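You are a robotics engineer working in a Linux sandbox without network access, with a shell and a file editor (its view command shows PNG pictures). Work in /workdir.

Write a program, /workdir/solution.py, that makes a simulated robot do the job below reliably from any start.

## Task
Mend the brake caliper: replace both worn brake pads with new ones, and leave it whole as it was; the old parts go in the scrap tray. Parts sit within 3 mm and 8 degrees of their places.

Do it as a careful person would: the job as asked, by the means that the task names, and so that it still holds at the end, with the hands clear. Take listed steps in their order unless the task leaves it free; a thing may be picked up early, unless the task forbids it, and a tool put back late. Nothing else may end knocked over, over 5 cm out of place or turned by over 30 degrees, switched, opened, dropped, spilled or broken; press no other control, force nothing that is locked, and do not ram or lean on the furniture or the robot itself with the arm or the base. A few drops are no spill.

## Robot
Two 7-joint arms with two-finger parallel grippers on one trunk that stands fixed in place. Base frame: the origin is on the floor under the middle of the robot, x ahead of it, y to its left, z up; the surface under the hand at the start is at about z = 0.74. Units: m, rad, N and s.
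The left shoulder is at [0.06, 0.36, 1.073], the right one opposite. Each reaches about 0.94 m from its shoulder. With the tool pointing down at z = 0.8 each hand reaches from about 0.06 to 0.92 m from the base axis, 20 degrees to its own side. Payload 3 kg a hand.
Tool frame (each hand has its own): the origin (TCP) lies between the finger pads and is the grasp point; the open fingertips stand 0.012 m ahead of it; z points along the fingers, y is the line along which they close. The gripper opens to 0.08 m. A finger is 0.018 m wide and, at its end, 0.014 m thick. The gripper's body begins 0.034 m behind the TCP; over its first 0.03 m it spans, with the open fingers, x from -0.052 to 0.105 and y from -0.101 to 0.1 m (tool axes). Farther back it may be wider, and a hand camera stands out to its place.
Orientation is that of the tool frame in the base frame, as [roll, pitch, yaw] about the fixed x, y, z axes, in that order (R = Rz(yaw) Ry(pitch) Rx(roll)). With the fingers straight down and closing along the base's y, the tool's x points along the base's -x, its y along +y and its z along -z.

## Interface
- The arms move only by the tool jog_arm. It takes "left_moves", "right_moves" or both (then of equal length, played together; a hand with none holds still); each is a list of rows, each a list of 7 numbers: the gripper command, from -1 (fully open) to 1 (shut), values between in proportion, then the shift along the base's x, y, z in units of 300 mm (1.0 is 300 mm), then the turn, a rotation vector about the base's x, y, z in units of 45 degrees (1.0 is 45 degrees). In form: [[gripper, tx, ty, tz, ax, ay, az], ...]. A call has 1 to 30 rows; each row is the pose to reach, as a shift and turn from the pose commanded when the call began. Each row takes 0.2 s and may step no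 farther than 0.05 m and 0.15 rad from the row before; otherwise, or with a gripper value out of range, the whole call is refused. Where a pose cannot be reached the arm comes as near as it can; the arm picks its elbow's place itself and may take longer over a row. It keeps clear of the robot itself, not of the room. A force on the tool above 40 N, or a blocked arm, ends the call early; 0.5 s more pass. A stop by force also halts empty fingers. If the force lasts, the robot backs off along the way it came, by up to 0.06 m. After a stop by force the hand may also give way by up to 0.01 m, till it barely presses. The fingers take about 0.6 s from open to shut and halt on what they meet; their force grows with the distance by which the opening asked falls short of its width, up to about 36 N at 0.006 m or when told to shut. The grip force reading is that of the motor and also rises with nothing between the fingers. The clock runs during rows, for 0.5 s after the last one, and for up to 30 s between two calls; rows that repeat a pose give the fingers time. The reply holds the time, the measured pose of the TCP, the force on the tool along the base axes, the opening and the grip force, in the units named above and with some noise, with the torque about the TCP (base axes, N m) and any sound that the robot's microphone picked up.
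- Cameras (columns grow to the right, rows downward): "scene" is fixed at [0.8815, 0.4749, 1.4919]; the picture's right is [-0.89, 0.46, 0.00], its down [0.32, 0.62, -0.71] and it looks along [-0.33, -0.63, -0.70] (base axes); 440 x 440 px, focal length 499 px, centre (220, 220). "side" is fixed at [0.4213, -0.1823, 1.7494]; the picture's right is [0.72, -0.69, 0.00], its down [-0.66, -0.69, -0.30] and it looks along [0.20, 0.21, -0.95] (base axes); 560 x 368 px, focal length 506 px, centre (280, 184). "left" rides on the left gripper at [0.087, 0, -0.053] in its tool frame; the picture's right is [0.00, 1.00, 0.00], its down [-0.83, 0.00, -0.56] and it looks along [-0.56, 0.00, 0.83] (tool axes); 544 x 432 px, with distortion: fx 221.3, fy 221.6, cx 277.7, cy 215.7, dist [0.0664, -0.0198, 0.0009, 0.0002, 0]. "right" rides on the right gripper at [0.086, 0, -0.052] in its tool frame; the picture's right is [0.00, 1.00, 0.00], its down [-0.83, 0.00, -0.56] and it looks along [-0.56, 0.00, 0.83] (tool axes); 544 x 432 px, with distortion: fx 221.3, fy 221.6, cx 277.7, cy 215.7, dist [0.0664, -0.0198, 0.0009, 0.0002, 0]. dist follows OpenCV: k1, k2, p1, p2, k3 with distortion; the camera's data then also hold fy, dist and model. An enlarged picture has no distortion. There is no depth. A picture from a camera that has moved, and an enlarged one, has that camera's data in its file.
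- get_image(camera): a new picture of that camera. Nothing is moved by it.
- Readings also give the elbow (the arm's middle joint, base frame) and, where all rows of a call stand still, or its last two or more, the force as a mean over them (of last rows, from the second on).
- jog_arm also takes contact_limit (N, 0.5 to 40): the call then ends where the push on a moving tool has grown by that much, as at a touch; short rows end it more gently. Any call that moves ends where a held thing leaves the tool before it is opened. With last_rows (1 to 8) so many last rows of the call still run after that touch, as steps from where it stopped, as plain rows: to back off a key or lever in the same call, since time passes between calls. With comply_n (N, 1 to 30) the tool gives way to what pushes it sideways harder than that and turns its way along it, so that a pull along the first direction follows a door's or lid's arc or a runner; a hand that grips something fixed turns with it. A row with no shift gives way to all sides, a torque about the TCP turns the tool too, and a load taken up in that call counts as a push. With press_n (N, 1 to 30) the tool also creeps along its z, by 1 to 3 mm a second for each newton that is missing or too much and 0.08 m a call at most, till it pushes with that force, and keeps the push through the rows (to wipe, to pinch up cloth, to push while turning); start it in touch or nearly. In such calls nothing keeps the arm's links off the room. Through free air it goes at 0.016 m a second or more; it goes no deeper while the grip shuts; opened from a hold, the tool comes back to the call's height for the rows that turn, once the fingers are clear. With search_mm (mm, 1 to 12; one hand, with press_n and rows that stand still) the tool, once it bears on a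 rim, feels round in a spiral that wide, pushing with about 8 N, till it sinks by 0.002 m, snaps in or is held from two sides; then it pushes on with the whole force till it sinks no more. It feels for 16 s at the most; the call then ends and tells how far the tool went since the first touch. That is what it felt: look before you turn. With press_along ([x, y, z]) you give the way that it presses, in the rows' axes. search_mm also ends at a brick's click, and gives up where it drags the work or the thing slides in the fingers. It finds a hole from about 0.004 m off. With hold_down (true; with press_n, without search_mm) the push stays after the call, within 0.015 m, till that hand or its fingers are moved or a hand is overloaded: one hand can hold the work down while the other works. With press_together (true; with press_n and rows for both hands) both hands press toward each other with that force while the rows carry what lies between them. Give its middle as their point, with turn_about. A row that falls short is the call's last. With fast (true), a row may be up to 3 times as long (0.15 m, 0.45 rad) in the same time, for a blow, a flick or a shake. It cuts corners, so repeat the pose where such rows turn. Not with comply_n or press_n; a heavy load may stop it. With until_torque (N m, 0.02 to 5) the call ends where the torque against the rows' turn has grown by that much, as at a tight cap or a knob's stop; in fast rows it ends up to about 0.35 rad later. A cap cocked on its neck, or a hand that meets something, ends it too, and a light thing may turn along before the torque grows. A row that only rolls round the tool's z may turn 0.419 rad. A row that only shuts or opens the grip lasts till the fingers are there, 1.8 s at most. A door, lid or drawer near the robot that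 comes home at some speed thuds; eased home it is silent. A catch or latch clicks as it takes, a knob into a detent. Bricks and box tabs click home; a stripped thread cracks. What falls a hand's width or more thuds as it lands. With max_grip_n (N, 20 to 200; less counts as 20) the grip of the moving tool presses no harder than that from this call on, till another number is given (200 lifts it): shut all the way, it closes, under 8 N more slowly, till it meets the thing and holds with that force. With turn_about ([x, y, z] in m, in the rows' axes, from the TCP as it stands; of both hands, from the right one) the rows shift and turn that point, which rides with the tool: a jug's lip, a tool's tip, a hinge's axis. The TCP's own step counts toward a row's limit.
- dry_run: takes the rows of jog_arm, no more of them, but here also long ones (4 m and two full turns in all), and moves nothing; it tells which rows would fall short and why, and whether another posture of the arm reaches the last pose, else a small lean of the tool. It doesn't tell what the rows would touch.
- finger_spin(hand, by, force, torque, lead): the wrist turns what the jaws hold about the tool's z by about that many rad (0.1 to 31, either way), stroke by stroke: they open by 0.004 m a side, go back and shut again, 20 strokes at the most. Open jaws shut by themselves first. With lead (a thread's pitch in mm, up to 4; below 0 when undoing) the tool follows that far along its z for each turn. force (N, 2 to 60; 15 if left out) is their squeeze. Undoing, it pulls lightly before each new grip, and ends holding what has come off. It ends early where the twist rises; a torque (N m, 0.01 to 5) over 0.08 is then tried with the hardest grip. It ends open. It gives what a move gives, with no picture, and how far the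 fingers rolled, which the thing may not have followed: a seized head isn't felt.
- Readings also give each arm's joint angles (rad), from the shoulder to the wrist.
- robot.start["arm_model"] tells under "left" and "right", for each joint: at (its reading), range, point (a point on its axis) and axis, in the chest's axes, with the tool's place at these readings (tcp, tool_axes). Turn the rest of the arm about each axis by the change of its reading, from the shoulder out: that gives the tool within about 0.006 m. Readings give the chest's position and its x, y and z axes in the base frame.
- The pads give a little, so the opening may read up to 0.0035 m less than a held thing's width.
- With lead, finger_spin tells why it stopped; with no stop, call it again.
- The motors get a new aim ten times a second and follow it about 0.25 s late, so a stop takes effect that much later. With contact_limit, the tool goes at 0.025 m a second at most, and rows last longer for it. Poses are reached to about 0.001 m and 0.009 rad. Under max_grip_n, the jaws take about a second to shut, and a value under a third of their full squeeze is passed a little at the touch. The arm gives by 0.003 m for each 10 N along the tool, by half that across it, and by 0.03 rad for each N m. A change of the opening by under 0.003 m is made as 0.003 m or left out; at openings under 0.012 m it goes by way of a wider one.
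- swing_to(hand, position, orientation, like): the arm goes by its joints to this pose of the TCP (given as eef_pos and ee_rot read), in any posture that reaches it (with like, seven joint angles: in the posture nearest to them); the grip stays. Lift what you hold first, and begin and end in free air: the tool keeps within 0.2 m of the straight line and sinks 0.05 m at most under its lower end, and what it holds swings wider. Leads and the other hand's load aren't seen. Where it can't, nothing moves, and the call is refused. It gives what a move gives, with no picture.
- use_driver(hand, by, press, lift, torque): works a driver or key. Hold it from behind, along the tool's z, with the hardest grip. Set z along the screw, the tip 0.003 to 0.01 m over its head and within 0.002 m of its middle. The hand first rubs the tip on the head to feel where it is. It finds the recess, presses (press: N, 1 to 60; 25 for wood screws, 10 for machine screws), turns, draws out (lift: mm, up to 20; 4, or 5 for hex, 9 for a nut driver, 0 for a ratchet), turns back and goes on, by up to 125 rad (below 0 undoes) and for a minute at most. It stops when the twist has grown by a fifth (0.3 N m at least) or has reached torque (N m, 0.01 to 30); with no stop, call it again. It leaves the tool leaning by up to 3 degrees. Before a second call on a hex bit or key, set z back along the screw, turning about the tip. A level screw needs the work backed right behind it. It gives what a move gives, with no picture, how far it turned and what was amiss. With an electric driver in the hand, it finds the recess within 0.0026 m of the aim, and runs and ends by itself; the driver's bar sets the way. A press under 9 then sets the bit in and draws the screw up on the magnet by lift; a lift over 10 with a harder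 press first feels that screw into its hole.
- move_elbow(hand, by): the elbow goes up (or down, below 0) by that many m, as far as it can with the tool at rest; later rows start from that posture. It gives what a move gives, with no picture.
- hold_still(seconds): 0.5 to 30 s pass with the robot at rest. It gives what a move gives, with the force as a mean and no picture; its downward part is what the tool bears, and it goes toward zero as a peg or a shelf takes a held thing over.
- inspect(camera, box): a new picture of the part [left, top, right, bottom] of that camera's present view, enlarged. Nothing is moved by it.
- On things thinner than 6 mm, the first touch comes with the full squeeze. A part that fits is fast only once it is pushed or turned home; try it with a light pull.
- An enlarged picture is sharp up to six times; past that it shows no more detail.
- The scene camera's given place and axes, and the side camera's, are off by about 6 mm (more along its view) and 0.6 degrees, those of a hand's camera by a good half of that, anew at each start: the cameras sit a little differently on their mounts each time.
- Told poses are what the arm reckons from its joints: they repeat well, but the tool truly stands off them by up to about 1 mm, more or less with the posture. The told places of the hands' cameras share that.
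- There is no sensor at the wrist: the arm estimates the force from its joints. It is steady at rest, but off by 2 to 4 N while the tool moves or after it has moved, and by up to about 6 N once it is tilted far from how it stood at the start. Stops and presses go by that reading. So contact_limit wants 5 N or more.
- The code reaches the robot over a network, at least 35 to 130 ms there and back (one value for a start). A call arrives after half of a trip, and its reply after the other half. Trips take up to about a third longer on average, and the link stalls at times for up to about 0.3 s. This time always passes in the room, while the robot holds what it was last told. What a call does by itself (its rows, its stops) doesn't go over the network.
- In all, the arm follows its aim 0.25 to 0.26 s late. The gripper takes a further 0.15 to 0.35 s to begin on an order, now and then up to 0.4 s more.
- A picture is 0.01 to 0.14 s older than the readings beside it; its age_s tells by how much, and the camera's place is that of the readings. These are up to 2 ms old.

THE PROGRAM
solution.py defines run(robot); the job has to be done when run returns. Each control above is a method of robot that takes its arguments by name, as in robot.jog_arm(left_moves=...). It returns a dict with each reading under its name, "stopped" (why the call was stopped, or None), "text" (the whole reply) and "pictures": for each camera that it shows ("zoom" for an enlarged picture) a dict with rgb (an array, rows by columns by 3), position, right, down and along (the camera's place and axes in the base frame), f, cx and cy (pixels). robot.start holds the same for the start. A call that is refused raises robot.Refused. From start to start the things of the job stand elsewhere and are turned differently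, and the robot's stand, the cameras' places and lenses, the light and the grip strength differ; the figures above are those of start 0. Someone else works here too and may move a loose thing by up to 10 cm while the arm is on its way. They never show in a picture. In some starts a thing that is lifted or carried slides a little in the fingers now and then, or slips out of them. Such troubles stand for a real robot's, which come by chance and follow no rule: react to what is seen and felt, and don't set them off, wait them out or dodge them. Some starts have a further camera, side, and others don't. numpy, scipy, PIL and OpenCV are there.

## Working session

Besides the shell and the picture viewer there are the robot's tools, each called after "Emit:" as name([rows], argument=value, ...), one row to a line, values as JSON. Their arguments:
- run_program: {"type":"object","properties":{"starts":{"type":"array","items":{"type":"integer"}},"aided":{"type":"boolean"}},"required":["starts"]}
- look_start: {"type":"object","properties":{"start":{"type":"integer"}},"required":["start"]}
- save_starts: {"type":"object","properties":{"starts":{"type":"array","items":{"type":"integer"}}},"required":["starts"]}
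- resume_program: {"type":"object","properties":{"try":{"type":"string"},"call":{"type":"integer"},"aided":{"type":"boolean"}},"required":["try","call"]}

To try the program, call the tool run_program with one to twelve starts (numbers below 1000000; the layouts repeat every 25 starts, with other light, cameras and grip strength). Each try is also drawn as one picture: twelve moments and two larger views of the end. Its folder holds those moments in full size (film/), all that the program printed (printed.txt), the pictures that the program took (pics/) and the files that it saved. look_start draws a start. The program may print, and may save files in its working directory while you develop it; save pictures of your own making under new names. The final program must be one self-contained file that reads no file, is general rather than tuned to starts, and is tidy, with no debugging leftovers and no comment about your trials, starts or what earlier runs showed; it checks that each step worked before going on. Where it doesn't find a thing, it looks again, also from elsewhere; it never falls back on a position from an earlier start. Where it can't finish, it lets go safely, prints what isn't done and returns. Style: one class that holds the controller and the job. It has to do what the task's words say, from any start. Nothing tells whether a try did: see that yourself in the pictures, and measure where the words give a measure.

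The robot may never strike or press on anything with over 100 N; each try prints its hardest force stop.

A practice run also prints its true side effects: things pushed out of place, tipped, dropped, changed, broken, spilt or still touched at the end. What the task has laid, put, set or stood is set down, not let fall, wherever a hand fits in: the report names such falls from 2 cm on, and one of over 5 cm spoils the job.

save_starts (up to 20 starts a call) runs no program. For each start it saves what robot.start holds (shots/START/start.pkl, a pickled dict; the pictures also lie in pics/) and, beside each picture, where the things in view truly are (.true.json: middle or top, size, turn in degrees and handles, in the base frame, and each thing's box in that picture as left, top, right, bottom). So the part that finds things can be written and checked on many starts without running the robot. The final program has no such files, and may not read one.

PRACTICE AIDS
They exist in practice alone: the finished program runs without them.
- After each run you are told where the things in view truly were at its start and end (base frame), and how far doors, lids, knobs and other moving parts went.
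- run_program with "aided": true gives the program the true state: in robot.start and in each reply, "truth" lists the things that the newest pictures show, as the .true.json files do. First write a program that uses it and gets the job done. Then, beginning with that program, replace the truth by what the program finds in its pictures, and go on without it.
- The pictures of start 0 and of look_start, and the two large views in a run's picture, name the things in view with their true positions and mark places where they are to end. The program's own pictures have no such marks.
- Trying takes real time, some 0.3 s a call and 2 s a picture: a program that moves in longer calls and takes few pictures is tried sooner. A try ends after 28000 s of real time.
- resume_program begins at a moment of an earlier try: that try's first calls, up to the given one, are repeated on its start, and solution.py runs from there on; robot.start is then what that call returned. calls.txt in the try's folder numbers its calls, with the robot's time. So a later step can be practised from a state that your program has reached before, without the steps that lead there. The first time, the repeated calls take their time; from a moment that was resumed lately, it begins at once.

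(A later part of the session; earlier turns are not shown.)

```bash
cd /workdir; ls; wc -l job.py; sed -n 1,420p job.py
```

```text
__pycache__
dev
job.py
pics
runs
shots
solution.py
src
start0
tools
884 job.py
"""Replace both worn pads of a brake caliper and put the old ones in the scrap tray.

Lengths are in mm and angles in degrees; a pose is a 4 x 4 matrix. Things are picked out by their
colour and then measured by fitting edge models to the pictures of the hand cameras. The caliper's
frame lies in the middle of its top face, with x along the pad pin, from head to tip.
"""
from types import SimpleNamespace

import cv2
import numpy as np
from numpy.linalg import inv, norm
from scipy.spatial import ConvexHull
from scipy.spatial.transform import Rotation


# ---------------------------------------------------------------------------------------- poses

def poses(rows):
    """Poses from rows of x, y, z and turns about the fixed x, y, z axes."""
    rows = np.asarray(rows, float)
    result = np.tile(np.eye(4), (len(rows), 1, 1))
    result[:, :3, :3] = Rotation.from_euler('xyz', rows[:, 3:], degrees=True).as_matrix()
    result[:, :3, 3] = rows[:, :3]
    return result


def pose(x=0, y=0, z=0, rx=0, ry=0, rz=0):
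    return poses([[x, y, z, rx, ry, rz]])[0]


def apply(frame, points):
    return np.asarray(points, float) @ frame[:3, :3].T + frame[:3, 3]


def heading(frame):
    """Turn of a frame about the vertical, read from its y axis."""
    return np.degrees(np.arctan2(-frame[0, 1], frame[1, 1]))


def difference(target, start):
    """Shift and rotation vector, along the base axes, that take start to target."""
    turn = Rotation.from_matrix(target[:3, :3] @ start[:3, :3].T).as_rotvec(degrees=True)
    return target[:3, 3] - start[:3, 3], turn


def displaced(start, shift, turn):
    result = np.eye(4)
    result[:3, :3] = Rotation.from_rotvec(turn, degrees=True).as_matrix() @ start[:3, :3]
    result[:3, 3] = start[:3, 3] + shift
    return result


def camera_pose(picture):
    axes = np.stack([picture['right'], picture['down'], picture['along']], 1)
    return displaced(np.eye(4), np.asarray(picture['position']) * 1000,
                     Rotation.from_matrix(axes).as_rotvec(degrees=True))


# --------------------------------------------------------------------------------------- shapes

def prism(outline, axis, low, high):
    return np.concatenate([np.insert(np.asarray(outline, float), axis, end, 1) for end in (low, high)])


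def box(xs, ys, zs):
    return np.array([(x, y, z) for x in xs for y in ys for z in zs], float)


def polygon(radius, sides, centre=(0, 0), phase=0):
    angles = np.radians(phase) + 2 * np.pi * np.arange(sides) / sides
    return np.stack([np.cos(angles), np.sin(angles)], 1) * radius + centre


def mirrored(half):
    return np.concatenate([half, np.multiply(half, (-1, 1))])


def rounded(half_x, half_y, radius, steps=3):
    """Rectangle with each corner cut in so many steps."""
    corner = polygon(radius, 4 * steps, (half_x - radius, half_y - radius))[:steps + 1]
    return mirrored(np.concatenate([corner, corner * (1, -1)]))


def slab(half_x, half_y, radius, bottom, top, edge):
    """Rounded block whose top edge is rounded too."""
    levels = [(0, bottom), (0, top - edge), (0.3 * edge, top - 0.3 * edge), (edge, top)]
    return np.concatenate([np.insert(rounded(half_x - inset, half_y - inset, radius - inset), 2, z, 1)
                           for inset, z in levels])


def shape(sharp=(), smooth=(), bulk=(), lines=()):
    """Edge model of convex solids, each given by its corners.

    Sharp solids show their outline and their creases, smooth ones their outline alone, and bulk
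    only hides what lies behind it. Lines are edges that show from everywhere.
    """
    hulls = [ConvexHull(corners) for corners in (*sharp, *smooth, *bulk)]
    planes = [np.unique(hull.equations.round(5), axis=0) for hull in hulls]
    edges = [(*np.asarray(ends, float), np.zeros(3), np.zeros(3), False) for ends in lines]
    for number, hull in enumerate(hulls[:len(sharp) + len(smooth)]):
        for face, corner in np.argwhere(hull.neighbors > np.arange(len(hull.neighbors))[:, None]):
            one, other = hull.equations[[face, hull.neighbors[face, corner]], :3]
            if one @ other < 0.9995:
                ends = hull.points[np.delete(hull.simplices[face], corner)]
                edges.append((*ends, one, other, number < len(sharp) and one @ other < 0.8))
    samples = []
    for start, end, one, other, crease in edges:
        length = norm(end - start)
        count = int(3 * np.sqrt(length))
        samples += [(*start + (end - start) * (k + 0.5) / count, *(end - start) / length,
                     *one, *other, crease) for k in range(count)]
    table = np.reshape(samples, (-1, 13))
    touching = sum((table[:, :3] @ faces[:, :3].T + faces[:, 3]).max(1) < 0.02 for faces in planes)
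    table = table[np.broadcast_to(touching, len(table)) < 2]
    return SimpleNamespace(points=table[:, :3], directions=table[:, 3:6], planes=planes,
                           normals=table[:, 6:12].reshape(-1, 2, 3), creases=table[:, 12] > 0)


def pad_shape(face, *bulk):
    """Origin in the backing plate, level with the caliper's top when seated; the lining faces +x."""
    plate = prism(mirrored([(21.95, -2), (21.95, -35.2), (19.5, -37.7)]), 0, -1.77, 1.77)
    tab = prism(mirrored([(6, 19), (9.95, 15), (9.95, -2.2)]), 0, -1.77, 1.77)
    hole = prism(polygon(4.37, 12, (0, 9.2)), 0, -1.83, 1.83)
    lining = prism([(1.8, -33), (face, -34), (face, -7.7), (1.8, -6.7)], 1, -17.6, 17.6)
    return shape(sharp=[plate, tab, hole, lining], bulk=bulk)


def finger_edges(width):
    edges = [[(8.96, 9.31, -4), (8.96, 9.31, 7)], [(8.96, 14.25, -4), (8.96, 14.16, 7)],
             [(7, 8.17, -5.43), (-7, 8.17, -5.43)], [(6.71, 1.5, 11.49), (6.71, 12, 11.49)],
             [(-8.54, 1.5, -5.43), (-8.54, 7, -5.43)]]
    return shape(lines=[np.add(edge, (0, width / 2, 0)) * (1, side, 1) for edge in edges for side in SIDES])


def gripper_bulk(width):
    tip = box((-9, 9), (0, 15), (-6, 12.2))
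    root = prism([(7.5, -5), (17, -5), (28, -22), (28, -36), (16, -36)], 0, -10, 10)
    fingers = [(solid + (0, width / 2, 0)) * (1, side, 1) for solid in (tip, root) for side in SIDES]
    return shape(bulk=[*fingers, box((-30, 19), (-105, 105), (-90, -33))])


SIDES = (-1, 1)
CALIPER = shape(
    sharp=[*(prism(polygon(4.17, 6, (48 * i, 72.9 * j), 30), 2, -62.55, -58.5) for i in SIDES for j in SIDES),
           *(prism(polygon(5.8, 6, (32 * i, -9.95)), 0, -47.4, -44) for i in SIDES),
           *(prism(mirrored([(5.07, -0.1), (6.6, -4.7), (6.6, -13)]), 1, 20.4 * i, 22.65 * i) for i in SIDES),
           *(prism(mirrored([(3.5, 16.2), (6.53, 13.2), (6.53, 0.05)]), 0, 17 * i, 24 * i) for i in SIDES),
           prism(polygon(4.3, 12, (0, 9)), 0, -24.1, -24.05)],
    smooth=[slab(59.9, 84.75, 10, -68.4, -62.6, 0.25)],
    bulk=[*(prism(mirrored([(46, 12.2 * i), (46, 35 * i), (37.5, 43.5 * i)])[:, ::-1], 2, -30, -0.1) for i in SIDES),
          *(box((-12.2, 12.2), (22.7 * i, 45.6 * i), (-30, -0.2)) for i in SIDES),
          prism(rounded(43.6, 46.1, 8.4, 1), 2, -50, -22), box((-8, 14), (-64, 64), (-62.5, -24)),
          box((24, 38), (-45, -32), (-1, 18)), box((-47, 47), (-17, 17), (-42, -8)),
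          box((-43, 43), (-37, 37), (-54, -22))])
COVER = shape(smooth=[prism(rounded(41.9, 30.96, 4, 1), 2, 0, 21), slab(41.65, 30.83, 3.75, 21.05, 24.2, 0.85),
                      slab(21.3, 6.2, 1.5, 24.2, 35.3, 0.7)])
PIN = shape(sharp=[prism(polygon(5.95, 12), 0, -12.4, 0)],
            smooth=[np.concatenate([prism(polygon(2.52, 12), 0, -0.1, 46.6), prism(polygon(0.96, 12), 0, 49, 50)])])
SPRING = shape(
    sharp=[prism(np.multiply([(12.1, 1.9), (14, 9.9), (17, 13), (23.1, 13), (26.1, 9.9), (26.1, 1.9)], (i, 1)),
                 0, -6.55, 6.55) for i in SIDES],
    smooth=[box((-6.55, 6.55), (-26, 26), (0, 2))])
WORN_PAD, NEW_PAD = pad_shape(3.9), pad_shape(7.34)
RACKED_PAD = pad_shape(7.34, box((-8, 14), (-27, 27), (-46, -20)))
TRAY = shape(sharp=[prism(rounded(65, 85, 10), 2, 0, 28)])


# --------------------------------------------------------------------------------------- vision

def project(view, points):
    """Pixels of points given in the camera's frame."""
    return points[..., :2] / np.maximum(points[..., 2:], 1) * view.focal + view.centre


def hidden(body, placed, points, eye, margin):
    """Which of the points the body hides from the eye."""
    points, eye = apply(inv(placed), points), apply(inv(placed), eye)
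    result = np.zeros(len(points), bool)
    for faces in body.planes:
        slope = (eye - points) @ faces[:, :3].T + 1e-12
        cut = (margin - points @ faces[:, :3].T - faces[:, 3]) / slope
        result |= np.where(slope < 0, cut, 0).max(1).clip(0) < np.where(slope > 0, cut, 1).min(1).clip(None, 1)
    return result


def visible_edges(view, body, placed, others):
    """Points and directions, in the body's frame, of the edges that show in the view."""
    eye = view.eye[:3, 3]
    rays = apply(inv(placed), eye) - body.points
    rays /= norm(rays, axis=1, keepdims=True)
    facing = np.einsum('nkj,nj->nk', body.normals, rays)
    shown = (facing.prod(1) <= 0) | (body.creases & (facing.min(1) > 0.15))
    shown &= np.abs((body.directions * rays).sum(1)) < 0.995
    pixels = project(view, apply(inv(view.eye) @ placed, body.points))
    shown &= ((pixels > 5) & (pixels < np.subtract(view.rgb.shape[1::-1], 6))).all(1)
    for other, where, margin in [(body, placed, -0.03), *((*other, 0.3) for other in others)]:
        shown[shown] = ~hidden(other, where, apply(placed, body.points[shown]), eye, margin)
    return body.points[shown], body.directions[shown]


def edge_pixels(view, points, directions, seen):
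    """Pixels and unit tangents of edge samples whose frame has the pose `seen` in the camera."""
    pixels = project(view, apply(seen, points))
    tangents = project(view, apply(seen, points + 0.1 * directions)) - pixels
    return pixels, tangents / (norm(tangents, axis=1, keepdims=True) + 1e-9)


def edge_map(view, blur):
    """Edge strength and direction (as a doubled angle), spread over about `blur` pixels."""
    blur = max(round(blur), 0.5)
    if blur not in view.maps:
        gx, gy = cv2.Sobel(view.soft, -1, 1, 0) / 8, cv2.Sobel(view.soft, -1, 0, 1) / 8
        doubled = np.dstack([(gx * gx - gy * gy).sum(2), 2 * (gx * gy).sum(2)])
        doubled = cv2.GaussianBlur(doubled, (0, 0), 1.0)
        doubled /= norm(doubled, axis=2, keepdims=True) + 0.06
        view.maps[blur] = np.pad(cv2.GaussianBlur(doubled, (0, 0), blur), ((1, 1), (1, 1), (0, 0)))
    return view.maps[blur]


def edge_scores(view, body, others, typical, trials, blur):
    """How well (up to 1) the body's edges lie on those of the picture, for poses near a typical one."""
    points, directions = visible_edges(view, body, typical, others)
    stride = len(points) // 200 + 1
    points, directions = points[::stride], directions[::stride]
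    seen = inv(view.eye) @ typical
    _, tangents = edge_pixels(view, points, directions, seen)
    doubled = 2 * np.arctan2(tangents[:, 0], -tangents[:, 1])
    field = edge_map(view, blur * view.focal / max(seen[2, 3], 50))
    trials = (inv(view.eye) @ trials).astype(np.float32)
    placed = (trials[:, :3, :3] @ points.T.astype(np.float32) + trials[:, :3, 3:]).transpose(0, 2, 1)
    pixels = np.rint(project(view, placed) + 1).astype(int)
    found = field[pixels[..., 1].clip(0, len(field) - 1), pixels[..., 0].clip(0, field.shape[1] - 1)]
    return (found[..., 0] @ np.cos(doubled) + found[..., 1] @ np.sin(doubled)) / (len(points) + 10)


def nearest_edges(view, points, directions, seen, radius):
    """For each edge sample the picture's edge within about `radius` mm: pixel, normal per mm, weight."""
    pixels, tangents = edge_pixels(view, points, directions, seen)
    normals = tangents[:, ::-1] * (-1, 1)
    scale = view.focal / np.median(apply(seen, points)[:, 2])
    reach = int(np.ceil(max(2, radius * scale))) + 1
    across, along = np.arange(-reach - 1, reach + 2), np.arange(-3, 4)
    grid = (pixels[:, None, None] + across[:, None, None] * normals[:, None, None]
            + along[:, None] * tangents[:, None, None])
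    strips = cv2.remap(view.soft, grid.reshape(len(points), -1, 2).astype(np.float32), None,
                       cv2.INTER_LINEAR, borderMode=cv2.BORDER_REPLICATE)
    profile = strips.reshape(len(points), len(across), len(along), 3).mean(2)
    slope = norm(profile[:, 2:] - profile[:, :-2], axis=2) / 2
    before, here, after, across = slope[:, :-2], slope[:, 1:-1], slope[:, 2:], across[2:-2]
    merit = ((here >= after) & (here > before)) * np.sqrt(here) * np.exp(-0.5 * (across / (0.6 * reach)) ** 2)
    best = np.arange(len(points)), merit.argmax(1)
    fraction = 0.5 * (before - after)[best] / np.minimum((before - 2 * here + after)[best], -1e-6)
    weights = np.clip((here[best] - 0.08) / 0.4, 0, 1) * (merit[best] > 0)
    return pixels + (across[best[1]] + fraction.clip(-1, 1))[:, None] * normals, normals / scale, weights


def refine(sights, place, start, sigma):
    """Robust least squares that lays model edges on picture edges.

    A sight is a view with edge points and directions; place(x) gives each sight's pose in its
    camera. The parameters x are expected within about sigma of zero.
    """
    x, prior = np.array(start, float), 1 / np.maximum(sigma, 1e-3) ** 2
    used = [k for k, (_, points, _) in enumerate(sights) if len(points)]
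    for radius in (1.0, 0.7, 0.5, 0.4) if used else ():
        matches = [nearest_edges(*sights[k], place(x)[k], radius) for k in used]

        def misfit(values):
            seen = place(values)
            return np.concatenate([((project(sights[k][0], apply(seen[k], sights[k][1])) - pixels) * normals).sum(1)
                                   for k, (pixels, normals, _) in zip(used, matches)])

        errors, step = misfit(x), np.zeros(len(x))
        slopes = np.stack([(misfit(x + nudge) - errors) / 1e-3 for nudge in 1e-3 * np.eye(len(x))], 1)
        strengths = np.concatenate([weights for _, _, weights in matches]) / 0.4 ** 2
        for _ in range(6):
            weighted = slopes.T * strengths / (1 + ((errors + slopes @ step) / (0.4 * radius)) ** 2) ** 2
            step = np.linalg.solve(weighted @ slopes + np.diag(prior), -weighted @ errors - prior * x)
        x += step
    return x


def fit(looks, guess, pivot, spread):
    """Pose that best explains the looks (view, body, things in the way), and its score.

    It is sought within +-spread of the guess: three shifts along and three turns about the axes
    of the pivot frame.
    """
    spread, local = np.array(spread, float), inv(pivot) @ guess
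    size = norm(apply(local, looks[0][1].points), axis=1).mean()
    unit = np.repeat([1, np.degrees(1 / size)], 3)
    random = np.random.default_rng(0)

    def placed(rows):
        return pivot @ poses(rows) @ local

    def rate(rows, typical, blur):
        scores = np.mean([edge_scores(*look, placed([typical])[0], placed(rows), blur) for look in looks], 0)
        return scores * (1 - 0.02 * ((rows / np.maximum(spread, 1e-3)) ** 2).sum(1))

    count = int(np.clip(6 * np.prod(np.maximum(spread / unit, 1)), 300, 30000))
    trials = random.uniform(-1, 1, (count, 6)) * spread
    ranked, results = trials[np.argsort(-rate(trials, np.zeros(6), 1.2))], []
    while len(ranked) and len(results) < 6:
        best = ranked[0]
        ranked = ranked[norm((ranked - best) / unit, axis=1) > 3]
        for blur in (1.0, 0.6, 0.35, 0.2):
            trials = best + random.normal(size=(400, 6)) * np.minimum(1.2 * blur * unit, spread / 2)
            trials = np.vstack([best, trials.clip(-spread, spread)])
            scores = rate(trials, best, blur)
            best = trials[scores.argmax()]
        results.append((scores.max(), best))
    best = max(results, key=lambda result: result[0])[1]
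    sights = [(view, *visible_edges(view, body, placed([best])[0], others)) for view, body, others in looks]
    best = refine(sights, lambda x: [inv(look[0].eye) @ placed([x])[0] for look in looks], best, spread / 2)
    return placed([best])[0], rate(best[None], best, 0)[0]


def make_view(picture, arm, width):
    """An enlarged picture with the arm's best knowledge of where its camera and fingers were."""
    told = camera_pose(picture)
    return SimpleNamespace(
        rgb=picture['rgb'], soft=cv2.GaussianBlur(np.sqrt(picture['rgb'].astype(np.float32) + 4), (0, 0), 0.7),
        maps={}, focal=picture['f'], centre=np.array([picture['cx'], picture['cy']]) - 0.5,
        told=told, eye=told @ arm.camera_error, tool=told @ inv(arm.mount), width=width)


def tints(view):
    """Blueness, redness and brightness of each pixel, against the bench that fills most of the view."""
    logs = np.log(cv2.GaussianBlur(view.rgb, (0, 0), 0.8) + 4.0)
    logs -= np.median(logs[:len(logs) * 2 // 3].reshape(-1, 3), 0)
    return np.dstack([logs[..., 2] - logs[..., 0], logs[..., 0] - logs[..., 1], logs.mean(2)])


def patches(view, colour, level, areas):
    """Middles of the patches of a colour, taken as lying at a level, whose area is within limits."""
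    mask = cv2.morphologyEx(cv2.inRange(tints(view), *colour), cv2.MORPH_OPEN, np.ones((2, 2), np.uint8))
    found = []
    for outline in cv2.findContours(mask, cv2.RETR_EXTERNAL, cv2.CHAIN_APPROX_SIMPLE)[0]:
        rays = np.insert((outline[:, 0] - view.centre) / view.focal, 2, 1, 1) @ view.eye[:3, :3].T
        if rays[:, 2].max() < -0.2:
            points = view.eye[:3, 3] + rays * (level - view.eye[2, 3]) / rays[:, 2:]
            middle, sides, _ = cv2.minAreaRect(points[:, :2].astype(np.float32))
            if areas[0] < np.prod(sides) < areas[1]:
                found.append(np.array([*middle, level]))
    return found


def gripper_in(view):
    return gripper_bulk(view.width), view.tool


def calibrate(finger_views, caliper_views, guess, bodies):
    """True pose of a hand camera within its told pose, and the caliper's pose as that arm sees it."""
    first = finger_views[0]
    looks = [(view, finger_edges(view.width), []) for view in finger_views]
    apparent, finger_score = fit(looks, first.tool, first.tool, (9, 9, 12, 0, 0, 0))
    shift = (inv(first.told) @ first.tool @ inv(apparent) @ first.eye)[:3, 3]
    for view in finger_views + caliper_views:
        view.eye = view.told @ pose(*shift)
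    sights = [(view, *visible_edges(view, body, view.tool, [])) for view, body, _ in looks]

    def blockers(view, body, where):
        return [gripper_in(view), *((other, where @ seat) for other, seat in bodies if other is not body)]

    looks = [(view, CALIPER, blockers(view, CALIPER, guess)) for view in caliper_views]
    rough, caliper_score = fit(looks, guess, guess, (9, 9, 9, 0, 0, 3))
    seats = [(view, body, seat) for view in caliper_views for body, seat in bodies if body is CALIPER or body is COVER]
    sights += [(view, *visible_edges(view, body, rough @ seat, blockers(view, body, rough)))
               for view, body, seat in seats]

    def place(x):
        error, caliper = pose(*x[:6]), rough @ pose(*x[6:9], rz=x[9])
        return ([inv(view.told @ error) @ view.tool for view in finger_views]
                + [inv(view.told @ error) @ caliper @ seat for view, _, seat in seats])

    x = refine(sights, place, np.r_[shift, np.zeros(7)], np.array([4, 4, 4, 0.25, 0.25, 0.25, 3, 3, 3, 1]))
    return pose(*x[:6]), rough @ pose(*x[6:9], rz=x[9]), min(finger_score, caliper_score)


# --------------------------------------------------------------------------------------- things

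DOWN = pose(ry=180)             # the tool with its fingers down, closing along y
UP = np.array([0.0, 0.0, 1.0])
BENCH_BELOW = 70                # the bench lies so far under the caliper's top
SEEN = 0.42                     # least edge score of a thing that is really there
ATTEMPTS = 6

# Limits of blueness, redness and brightness.
STEEL_BLUE = ((0.45, -3, -3), (1.35, -0.25, 3))
BRIGHT_BLUE = ((0.95, -3, -3), (4, -0.2, 3))
RED = ((-4, 0.42, -3), (0, 4, 3))
BLACK = ((-0.1, -0.4, -4), (0.9, 0.2, -0.4))
GREY = ((0.17, -0.35, -0.7), (0.7, 0.05, 2))
BROWN = ((-0.6, -0.3, -3), (0.7, 0.4, -0.3))


def thing(name, body, middle, radius, colour, areas, rests, **more):
    """A thing's description and state.

    Rests are the ways it can lie on the bench, each a body and its pose over the spot. Parts also
    have a seat on the caliper, a grip point, their width there and the jaw opening to take them.
    """
    return SimpleNamespace(name=name, body=body, middle=middle, radius=radius, colour=colour, areas=areas,
                           rests=rests, pose=None, in_hand=None, seated=False, **more)


def pad(name, body, colour, rests, side):
    return thing(name, body, (0, 0, -9), 50, colour, (300, 5000), rests, side=side,
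                 seat=pose(9.75 * side, rz=90 + 90 * side), grip=(0, 0, 15.5), width=19.5, opening=30)


def middle_of(item, where=None):
    return apply(item.pose if where is None else where, item.middle)


def raised(frame, height):
    return pose(z=height) @ frame
```

```bash
cd /workdir; sed -n 420,900p job.py
```

```text
def wrapped(angle, centre=0, period=360):
    return (angle - centre + period / 2) % period - period / 2 + centre


class CaliperRepair:
    """Drives the two arms through the repair. A step that fails raises RuntimeError."""

    def __init__(self, robot):
        self.robot, self.reply = robot, robot.start
        self.left, self.right = self.make_arm('left', 1), self.make_arm('right', -1)
        self.bench = 740.0
        self.caliper = thing('caliper', CALIPER, (0, 0, -64), 130, STEEL_BLUE, (9000, 40000),
                             [(CALIPER, pose(z=BENCH_BELOW))])
        self.tray = thing('scrap tray', TRAY, (0, 0, 20), 130, RED, (9000, 45000), [(TRAY, pose())])
        self.cover = thing('dust cover', COVER, (0, 0, 18), 70, BLACK, (2500, 14000), [(COVER, pose())],
                           seat=pose(), grip=(0, 0, 18), width=61.6, opening=80)
        self.pin = thing('pad pin', PIN, (18, 0, 0), 50, BLACK, (50, 1500), [(PIN, pose(-18, 0, 5.5, ry=4))],
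                         seat=pose(-24.5, 0, 9), grip=(-10, 0, 6), width=10.5, opening=14)
        self.spring = thing('pad spring', SPRING, (0, 0, 6.5), 50, GREY, (100, 2500), [(SPRING, pose())],
                            seat=pose(), grip=(0, 0, 17), width=51.2, opening=66)
        self.worn = [pad(f'{name} worn pad', WORN_PAD, BROWN, [], side)
                     for name, side in (('near', -1), ('far', 1))]
        self.new = [pad(f'{name} new pad', NEW_PAD, BRIGHT_BLUE, [(RACKED_PAD, pose(z=46, ry=3))], side)
                    for name, side in (('far', 1), ('near', -1))]
        self.parts = [self.cover, self.pin, self.spring, *self.worn, *self.new]
        for part in (self.cover, self.pin, self.spring, *self.worn):
            part.seated = True

    def make_arm(self, name, side):
        picture = self.robot.start['pictures'][name]
        arm = SimpleNamespace(name=name, side=side, lens=picture, opening=80, held=None, lean=0,
                              camera_error=np.eye(4), caliper=None)
        arm.aim = self.tool(arm)
        arm.mount = inv(arm.aim) @ camera_pose(picture)
        return arm

    # ----------------------------------------------------------------------------------- motion

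    def tool(self, arm):
        return pose(*np.multiply(self.reply[f'{arm.name}_eef_pos'], 1000),
                    *np.degrees(self.reply[f'{arm.name}_ee_rot']))

    def width(self, arm):
        return self.reply[f'{arm.name}_grip_width'] * 1000

    @staticmethod
    def rows(arm, targets):
        steps = (difference(target, arm.aim) for target in targets)
        return {f'{arm.name}_moves': [[1 - arm.opening / 40, *map(float, shift / 300), *map(float, turn / 45)]
                                      for shift, turn in steps]}

    def reaches(self, arm, *targets):
        return 'fall short' not in self.robot.dry_run(**self.rows(arm, targets))['text']

    def move(self, arm, target, step=40, hold=0, **options):
        """Go straight, `step` mm a row. Tells whether a touch (contact_limit) ended the move."""
        shift, turn = difference(target, arm.aim)
        count = max(1, int(np.ceil(max(norm(shift) / step, norm(turn) / 7.5))))
        path = [displaced(arm.aim, shift * k / count, turn * k / count) for k in range(1, count + 1)]
        path += [target] * hold
        for first in range(0, len(path), 30):
            self.reply = self.robot.jog_arm(**self.rows(arm, path[first:first + 30]), **options)
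            stopped, short = self.reply['stopped'], 'out of reach' in self.reply['text']
            arm.aim = self.tool(arm) if stopped or short else path[first:first + 30][-1]
            if stopped and 'left the tool' not in stopped and 'contact_limit' in options:
                return True
            if stopped and ('left the tool' not in stopped or arm.held):
                raise RuntimeError(stopped)
        return False

    def shift(self, arm, vector, **options):
        return self.move(arm, pose(*vector) @ arm.aim, **options)

    def approach(self, arm, target, way):
        """Come up to the target along a way, taking out the error that friction leaves."""
        error = np.zeros((2, 3))
        for back in (8, 4, 0):
            wanted = pose(*-way * back) @ target
            self.move(arm, displaced(wanted, *error), step=20)
            error += 0.7 * np.array(difference(wanted, self.tool(arm)))
            if norm(error[0]) > 4:
                raise RuntimeError('the hand falls short of its aim')
        return displaced(target, *error)

    def open_to(self, arm, opening):
        arm.opening = opening
        self.move(arm, arm.aim, hold=3)

    def safe_level(self, arm):
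        """Height of the TCP at which the fingers and what they hold clear the caliper."""
        hang = 12
        if arm.held:
            hang = max(hang, arm.aim[2, 3] - apply(arm.aim @ arm.held.in_hand, arm.held.body.points)[:, 2].min())
        return self.bench + BENCH_BELOW + (36 if self.cover.seated else 20) + hang + 12

    def travel(self, arm, target, level=None):
        """Rise, cross over and come down, turning the wrist the way that it has room for."""
        start, end = (wrapped(heading(frame), -72 * arm.side) for frame in (arm.aim, target))
        if norm(target[:2, 3] - arm.aim[:2, 3]) > 20 or abs(end - start) > 30:
            level = max(self.safe_level(arm) if level is None else level, target[2, 3])
            if arm.aim[2, 3] < level - 1:
                self.shift(arm, UP * (level - arm.aim[2, 3]), step=15)
            if abs(end - start) > 120:
                halfway = (arm.aim[:2, 3] + target[:2, 3]) / 2
                self.move(arm, pose(*halfway, level, rz=(start + end) / 2) @ DOWN)
            self.move(arm, raised(target, level - target[2, 3]))
            if self.reply[f'{arm.name}_elbow'][1] * arm.side > 0.45:
                self.reply = self.robot.move_elbow(hand=arm.name, by=0.1)
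                arm.aim = self.tool(arm)
        if norm(np.r_[difference(target, arm.aim)]) > 0.01:
            self.move(arm, target, step=20)

    def stand_by(self, arm):
        across = self.caliper.pose[1, 3] + 380 * arm.side
        self.travel(arm, pose(450, across, self.bench + 300) @ DOWN)

    def arm_for(self, item):
        return self.use(self.left if item.pose[1, 3] > 15 else self.right)

    def use(self, arm):
        """Get an arm ready for work, with the other one out of the way."""
        self.stand_by(self.right if arm is self.left else self.left)
        if arm.caliper is None:
            self.prepare(arm)
        return arm

    # ----------------------------------------------------------------------------------- seeing

    def look(self, arm, point=None, radius=0):
        """An enlarged picture of what lies within the radius of a point, or the whole view."""
        size = np.array(arm.lens['rgb'].shape[1::-1])
        centre, half = size / 2, size * 0.49
        if point is not None:
            seen = apply(inv(self.tool(arm) @ arm.mount @ arm.camera_error), point)
            scale = arm.lens['f'] / max(seen[2], 30)
            half = size * np.clip(radius * scale / size[1], 0.085, 0.49)
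            centre = np.clip(seen[:2] * scale + (arm.lens['cx'], arm.lens['cy']), half, size - half)
        reply = self.robot.inspect(camera=arm.name, box=[*map(float, centre - half), *map(float, centre + half)])
        return make_view(reply['pictures']['zoom'], arm, self.width(arm))

    def place_of(self, arm, item, caliper=None):
        """Where the arm expects a thing; None if that is not known."""
        if caliper is None:
            caliper = self.caliper.pose if arm.caliper is None else arm.caliper
        if item is self.caliper:
            return caliper
        if item is arm.held:
            return self.tool(arm) @ item.in_hand
        return caliper @ item.seat if item.seated else item.pose

    def measure(self, arm, view, item, guess, spread, pivot=None, body=None):
        """Pose and score of a thing near the guess. Turns are about its middle unless a pivot is given."""
        others = [(other.body, self.place_of(arm, other, guess if item is self.caliper else None))
                  for other in (self.caliper, *self.parts) if other is not item]
        others = [gripper_in(view), *(other for other in others if other[1] is not None)]
        if pivot is None:
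            pivot = pose(*middle_of(item, guess), rz=heading(guess))
        return fit([(view, body or item.body, others)], guess, pivot, spread)

    def scan(self, arm, item, turns, taken=()):
        """Look for a thing in the arm's whole view, away from the points that are taken."""
        level = self.bench + apply(item.rests[0][1], item.middle)[2]
        spots = patches(self.look(arm), item.colour, level, item.areas)
        spots = [spot for spot in spots if all(norm((spot - point)[:2]) > 30 for point in taken)]
        for spot in sorted(spots, key=lambda spot: norm(spot - arm.aim[:3, 3]))[:5]:
            view, results = self.look(arm, spot, item.radius * 1.2), []
            slack = item.radius / 4
            for body, rest in item.rests:
                for turn in turns:
                    guess = pose(*spot[:2], self.bench, rz=turn) @ rest
                    found, score = self.measure(arm, view, item, guess, (slack, slack, 4, 0, 0, 16), body=body)
                    results.append((score, found, body))
            score, found, body = max(results, key=lambda result: result[0])
            if score > SEEN:
                item.pose, item.body = found, body
                return True
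        return False

    def seek(self, arm, item, around, turns=range(0, 360, 30)):
        """Look for a thing from several sides of a point."""
        taken = [middle_of(part) for part in self.parts if part is not item and part.pose is not None
                 and not part.seated and part is not arm.held]
        for dx, dy in ((-70, 0), (-110, 90), (-110, -90), (-200, 0), (0, 0)):
            eyrie = pose(max(around[0] + dx, 380), around[1] + dy, self.bench + 190) @ DOWN
            if self.reaches(arm, eyrie):
                self.travel(arm, eyrie)
                if self.scan(arm, item, turns, taken):
                    return
        raise RuntimeError(f'the {item.name} is nowhere to be seen')

    def survey(self):
        """Find the caliper, moving the hands only if it does not show from where they are."""
        turns = (-25, 0, 25)
        if not any(self.scan(arm, self.caliper, turns) for arm in (self.left, self.right)):
            self.travel(self.left, pose(450, 330, self.bench + 310) @ DOWN)
            self.seek(self.right, self.caliper, (600, -50), turns)
        self.bench = self.caliper.pose[2, 3] - BENCH_BELOW
        for part in self.parts:
            part.pose = self.place_of(self.left, part)

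    def prepare(self, arm):
        """Calibrate the arm's camera on its own fingers and on the caliper."""
        caliper = self.caliper.pose
        arm.lean = next((lean for lean in (0, 8, 16) if self.reaches(
            arm, *(caliper @ pose(25, 0, z, ry=-lean) @ DOWN for z in (90, 15)))), 24)
        bodies = [(CALIPER, pose()), *((part.body, part.seat) for part in self.parts if part.seated)]
        for back in (150, 190, 120):
            self.travel(arm, caliper @ pose(-back, 90 * arm.side, 100) @ DOWN)
            finger_views, caliper_views, mounts = [], [], []
            for opening in (18, 45, 72):
                self.open_to(arm, opening)
                finger_views.append(self.look(arm, arm.aim[:3, 3], 22 + 0.45 * opening))
                mounts.append(inv(self.tool(arm)) @ finger_views[-1].told)
            for offset in ((-40, 70 * arm.side, 80), (-40, -30 * arm.side, 80), (0, 0, 70)):
                self.move(arm, caliper @ pose(*offset, ry=-arm.lean) @ DOWN, hold=1)
                caliper_views.append(self.look(arm, apply(caliper, (0, 0, -20)), 90))
                mounts.append(inv(self.tool(arm)) @ caliper_views[-1].told)
            mean = np.mean([difference(mount, arm.mount) for mount in mounts], 0)
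            arm.mount = displaced(arm.mount, *mean)
            for view in finger_views + caliper_views:
                view.tool = view.told @ inv(arm.mount)
            camera_error, found, score = calibrate(finger_views, caliper_views, caliper, bodies)
            if score > SEEN:
                arm.camera_error, arm.caliper, self.caliper.pose = camera_error, found, found
                self.bench = found[2, 3] - BENCH_BELOW
                return
        raise RuntimeError(f'the {arm.name} camera could not be calibrated')

    def measure_grip(self, arm, view=None):
        """Find how the held part sits in the fingers now."""
        part = arm.held
        view = view or self.look(arm, middle_of(part, self.place_of(arm, part)), part.radius)
        for spread in ((5, 1, 6, 2, 12, 2), (10, 1.5, 12, 4, 40, 4)):
            found, score = self.measure(arm, view, part, view.tool @ part.in_hand, spread, view.tool)
            if score > SEEN:
                part.in_hand = inv(view.tool) @ found
                return
        raise RuntimeError(f'the {part.name} does not show in the fingers')

    def confirm(self, arm, part, expected, spread):
        """Look at a part that has been let go, and note where it lies."""
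        view = self.look(arm, middle_of(part, expected), part.radius)
        part.pose, score = self.measure(arm, view, part, expected, spread)
        if score < SEEN:
            part.pose = expected
            raise RuntimeError(f'the {part.name} is not where it was put')

    # --------------------------------------------------------------------------------- handling

    def grip_pose(self, arm, part):
        """Tool pose on a part such that the tool faces forward when the part is in its seat."""
        where, turn, lean = part.pose, heading(part.seat), 0
        if part is self.cover or part is self.spring:
            turn = wrapped(heading(where), heading(arm.caliper), 180) - heading(where)
        elif part is not self.pin:
            lean = arm.lean
        return where @ pose(*part.grip, rz=turn) @ pose(z=lean / 10, ry=-lean) @ DOWN

    def find(self, arm, part):
        """Measure a part from just above its grip, searching the bench if it is not at its last place."""
        for _ in range(3):
            part.pose = self.place_of(arm, part)
            if part.pose is not None:
                self.travel(arm, raised(self.grip_pose(arm, part), 48))
                view = self.look(arm, middle_of(part), part.radius)
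                spread = (3, 3, 0.8, 2, 4, 4) if part.seated else (12, 12, 1.5, 1, 2, 20)
                found, score = self.measure(arm, view, part, part.pose, spread)
                if score > SEEN:
                    part.pose = found
                    return
            part.seated = False
            self.seek(arm, part, middle_of(part) if part.pose is not None else apply(arm.caliper, (0, 230, 0)))
        raise RuntimeError(f'the {part.name} could not be measured')

    def pick(self, arm, part):
        arm.opening = part.opening if part.seated else min(part.opening + 8, 80)
        self.find(arm, part)
        target = self.grip_pose(arm, part)
        target = raised(target, max(0, self.bench + 13.3 - target[2, 3]))
        above = self.approach(arm, raised(target, 18), -UP)
        self.move(arm, raised(above, -18), step=5, contact_limit=8)
        if self.tool(arm)[2, 3] > target[2, 3] + 3.8:
            raise RuntimeError(f'the fingers met something above the {part.name}')
        arm.opening = 0
        self.move(arm, arm.aim, max_grip_n=20 if part.body is WORN_PAD else 200)
        self.move(arm, arm.aim, hold=1)
        if abs(self.width(arm) - part.width) > 2.5:
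            raise RuntimeError(f'the fingers missed the {part.name}')
        arm.held, part.in_hand, seated, part.seated = part, inv(self.tool(arm)) @ part.pose, part.seated, False
        if part.body is RACKED_PAD:
            part.body = NEW_PAD
        if part is self.pin and seated:
            self.shift(arm, -64 * arm.caliper[:3, 0], step=6)
        else:
            self.shift(arm, UP * (60 if 'pad' in part.name.split()[-1] else 35), step=7)

    def let_go(self, arm, opening, rise=48):
        part, arm.held = arm.held, None
        part.pose = self.tool(arm) @ part.in_hand
        self.open_to(arm, opening)
        self.shift(arm, UP * rise, step=15)

    def lower(self, arm, target):
        """Bring the held part down on what lies under it, which should be at the target."""
        self.move(arm, raised(target, 8), step=20)
        for limit in (5, 8):
            self.move(arm, raised(target, -4), step=3, contact_limit=limit)
            if self.tool(arm)[2, 3] < target[2, 3] + 3:
                return
        raise RuntimeError(f'something lies under the {arm.held.name}')

    def set_aside(self, arm, part):
        """Lay a part on the bench in front of the caliper."""
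        x, y = {self.cover.name: (-160, 110), self.pin.name: (-162, -10)}.get(part.name, (-140, -80))
        spot = arm.caliper @ pose(x, y * arm.side, -BENCH_BELOW) @ part.rests[0][1]
        level = arm.aim[2, 3] if part is self.pin else None
        self.travel(arm, raised(spot @ inv(part.in_hand), 15), level)
        self.measure_grip(arm)
        self.lower(arm, spot @ inv(part.in_hand))
        self.let_go(arm, min(part.opening + 8, 80))
        self.confirm(arm, part, spot, (12, 12, 1.5, 1, 2, 20))

    def scrap(self, arm, part):
        """Lay a worn pad flat in the tray: stand it on its edge and let it swing down in the fingers."""
        if self.tray.pose is None:
            self.seek(arm, self.tray, apply(arm.caliper, (0, -250, 0)), range(-75, 90, 30))
        for _ in range(3):
            self.travel(arm, self.tray.pose @ pose(10, 0, self.safe_level(arm) - self.bench) @ DOWN)
            view = self.look(arm, middle_of(self.tray), self.tray.radius)
            self.tray.pose, score = self.measure(arm, view, self.tray, self.tray.pose, (15, 15, 1, 0, 0, 10))
            if score > SEEN:
                break
            self.seek(arm, self.tray, middle_of(self.tray), range(-75, 90, 30))
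        self.measure_grip(arm)
        foot = apply(part.in_hand, (0, 0, -37.7))
        length, lean = np.hypot(foot[0], foot[2]), np.degrees(np.arctan2(foot[0], foot[2]))
        spot = pose(*apply(self.tray.pose, (25, 35 * part.side, 0))[:2], self.bench + 4, rz=heading(self.tray.pose))

        def swung(pad_tilt, tool_tilt):
            return spot @ pose(ry=-pad_tilt) @ pose(z=length, ry=pad_tilt - tool_tilt) @ DOWN

        first = max(25 - lean, 15)
        self.move(arm, raised(swung(first, first + lean), 80))
        self.lower(arm, raised(swung(first, first + lean), 1))
        for pad_tilt, tool_tilt in ((30, 22), (35, 19), (45, 12), (55, 6), (65, 0), (72, 0)):
            self.move(arm, raised(swung(pad_tilt, tool_tilt), -1), step=4)
        self.let_go(arm, 34, 70)
        thickness = 1.77 if part.side < 0 else 3.9
        lying = spot @ pose(-37.7, 0, thickness, ry=-90) @ pose(rz=heading(part.seat))
        self.confirm(arm, part, lying, (14, 8, 2, 2, 5, 15))

    def line_up(self, arm, part, way, distance):
        """Hold a part at a distance from its seat, and measure it and the caliper in one picture."""
        target = pose(*-way * distance) @ arm.caliper @ part.seat @ inv(part.in_hand)
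        self.travel(arm, target, target[2, 3] if part is self.pin else None)
        view = self.look(arm, middle_of(part, pose(*-way * distance / 2) @ arm.caliper @ part.seat), 65)
        self.measure_grip(arm, view)
        found, score = self.measure(arm, view, self.caliper, arm.caliper, (1.2, 1.2, 1.2, 0, 0, 0.4))
        return found if score > SEEN else arm.caliper

    def slide_in(self, arm, part, way, entry, standoff, nudges, limit, slack):
        """Slide a part along a way to within `slack` of its seat, with a light push.

        Where it catches, it is drawn back, measured again and tried with the next nudge sideways.
        """
        for number, nudge in enumerate(nudges):
            caliper = self.line_up(arm, part, way, standoff + 3 * number)
            home = caliper @ pose(*nudge) @ part.seat @ inv(part.in_hand)
            start = self.approach(arm, pose(*-way * entry) @ home, way)
            self.move(arm, pose(*way * (entry + 1)) @ start, step=3, contact_limit=limit)
            if (home - self.tool(arm))[:3, 3] @ way < slack:
                return caliper @ part.seat @ inv(part.in_hand)
            self.move(arm, start, step=8)
        raise RuntimeError(f'the {part.name} does not go in')

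    def snap_home(self, arm, way, home, overshoot, limit):
        """Push a part firmly until it is heard to snap in."""
        for extra in (0, 3):
            self.shift(arm, way * ((home - self.tool(arm))[:3, 3] @ way + overshoot + extra),
                       step=3, contact_limit=limit + extra)
            snapped = 'snap' in self.reply['text']
            self.move(arm, self.tool(arm))
            if snapped:
                return
        raise RuntimeError(f'the {arm.held.name} did not snap in')

    def leave_seated(self, arm, part, tolerance):
        self.let_go(arm, part.opening)
        seat = arm.caliper @ part.seat
        self.confirm(arm, part, seat, (4, 3, 4, 3, 8, 4))
        shift, turn = difference(part.pose, seat)
        if norm(shift) > tolerance or norm(turn) > 5:
            raise RuntimeError(f'the {part.name} is not seated')
        part.seated = True

    def fit_pad(self, arm, part):
        nudges = [(dx - 1.15 * part.side, dy, 0) for dx, dy in ((0, 0), (1, 0), (-1, 0), (0, 1.2), (0, -1.2))]
        home = self.slide_in(arm, part, -UP, 42, 60, nudges, 8, 2.5)
        self.shift(arm, UP)
        self.shift(arm, np.append((home - self.tool(arm))[:2, 3], 0))
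        self.shift(arm, -2.5 * UP, step=2, contact_limit=5)
        self.leave_seated(arm, part, 2.5)

    def fit_spring(self, arm, part):
        nudges = [(dx, 0, 0) for dx in (0, 1, -1, 2, -2)]
        self.slide_in(arm, part, -UP, 22, 32, nudges, 6, 2)
        self.leave_seated(arm, part, 2.5)

    def fit_pin(self, arm, part):
        way = arm.caliper[:3, 0]
        nudges = [(0, dy, dz) for dy, dz in ((0, 0), (0, 1.2), (0, -1.2), (1, 0), (-1, 0))]
        home = self.slide_in(arm, part, way, 54, 74, nudges, 10, 28)
        self.snap_home(arm, way, home, 10, 28)
        self.leave_seated(arm, part, 2)

    def fit_cover(self, arm, part):
        nudges = [(dx, dy, 0) for dx, dy in ((0, 0), (1, 0), (-1, 0), (0, 1), (0, -1))]
        home = self.slide_in(arm, part, -UP, 22, 32, nudges, 8, 4)
        self.snap_home(arm, -UP, home, 14, 34)
        self.leave_seated(arm, part, 2)

    def recover(self, arm, part):
        """After a failed step: keep what is still held, else open the fingers, and rise."""
        if arm.held and abs(self.width(arm) - part.width) > 2.5:
            arm.held = None
        if not arm.held:
            self.open_to(arm, part.opening)
        self.shift(arm, UP * max(0, min(40, self.safe_level(arm) - arm.aim[2, 3])), step=10)

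    def carry(self, arm, part, deliver):
        """Take a part and deliver it, starting again from wherever it is when a step fails."""
        for _ in range(ATTEMPTS):
            try:
                if arm.held is not part:
                    self.pick(arm, part)
                deliver(arm, part)
                return
            except RuntimeError as trouble:
                print(f'{part.name}: {trouble}')
                self.recover(arm, part)
        raise RuntimeError(f'gave up on the {part.name}')

    # -------------------------------------------------------------------------------------- job

    def work(self):
        self.survey()
        arm = self.arm_for(self.caliper)
        for part in (self.cover, self.pin, self.spring):
            self.carry(arm, part, self.set_aside)
        arm = self.use(self.right)
        for part in self.worn:
            self.carry(arm, part, self.scrap)
        arm = self.use(self.left)
        for part in self.new:
            self.carry(arm, part, self.fit_pad)
        arm = self.arm_for(self.caliper)
        self.carry(arm, self.spring, self.fit_spring)
        self.carry(arm, self.pin, self.fit_pin)
        self.carry(arm, self.cover, self.fit_cover)
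        self.stand_by(arm)


def run(robot):
    CaliperRepair(robot).work()
```

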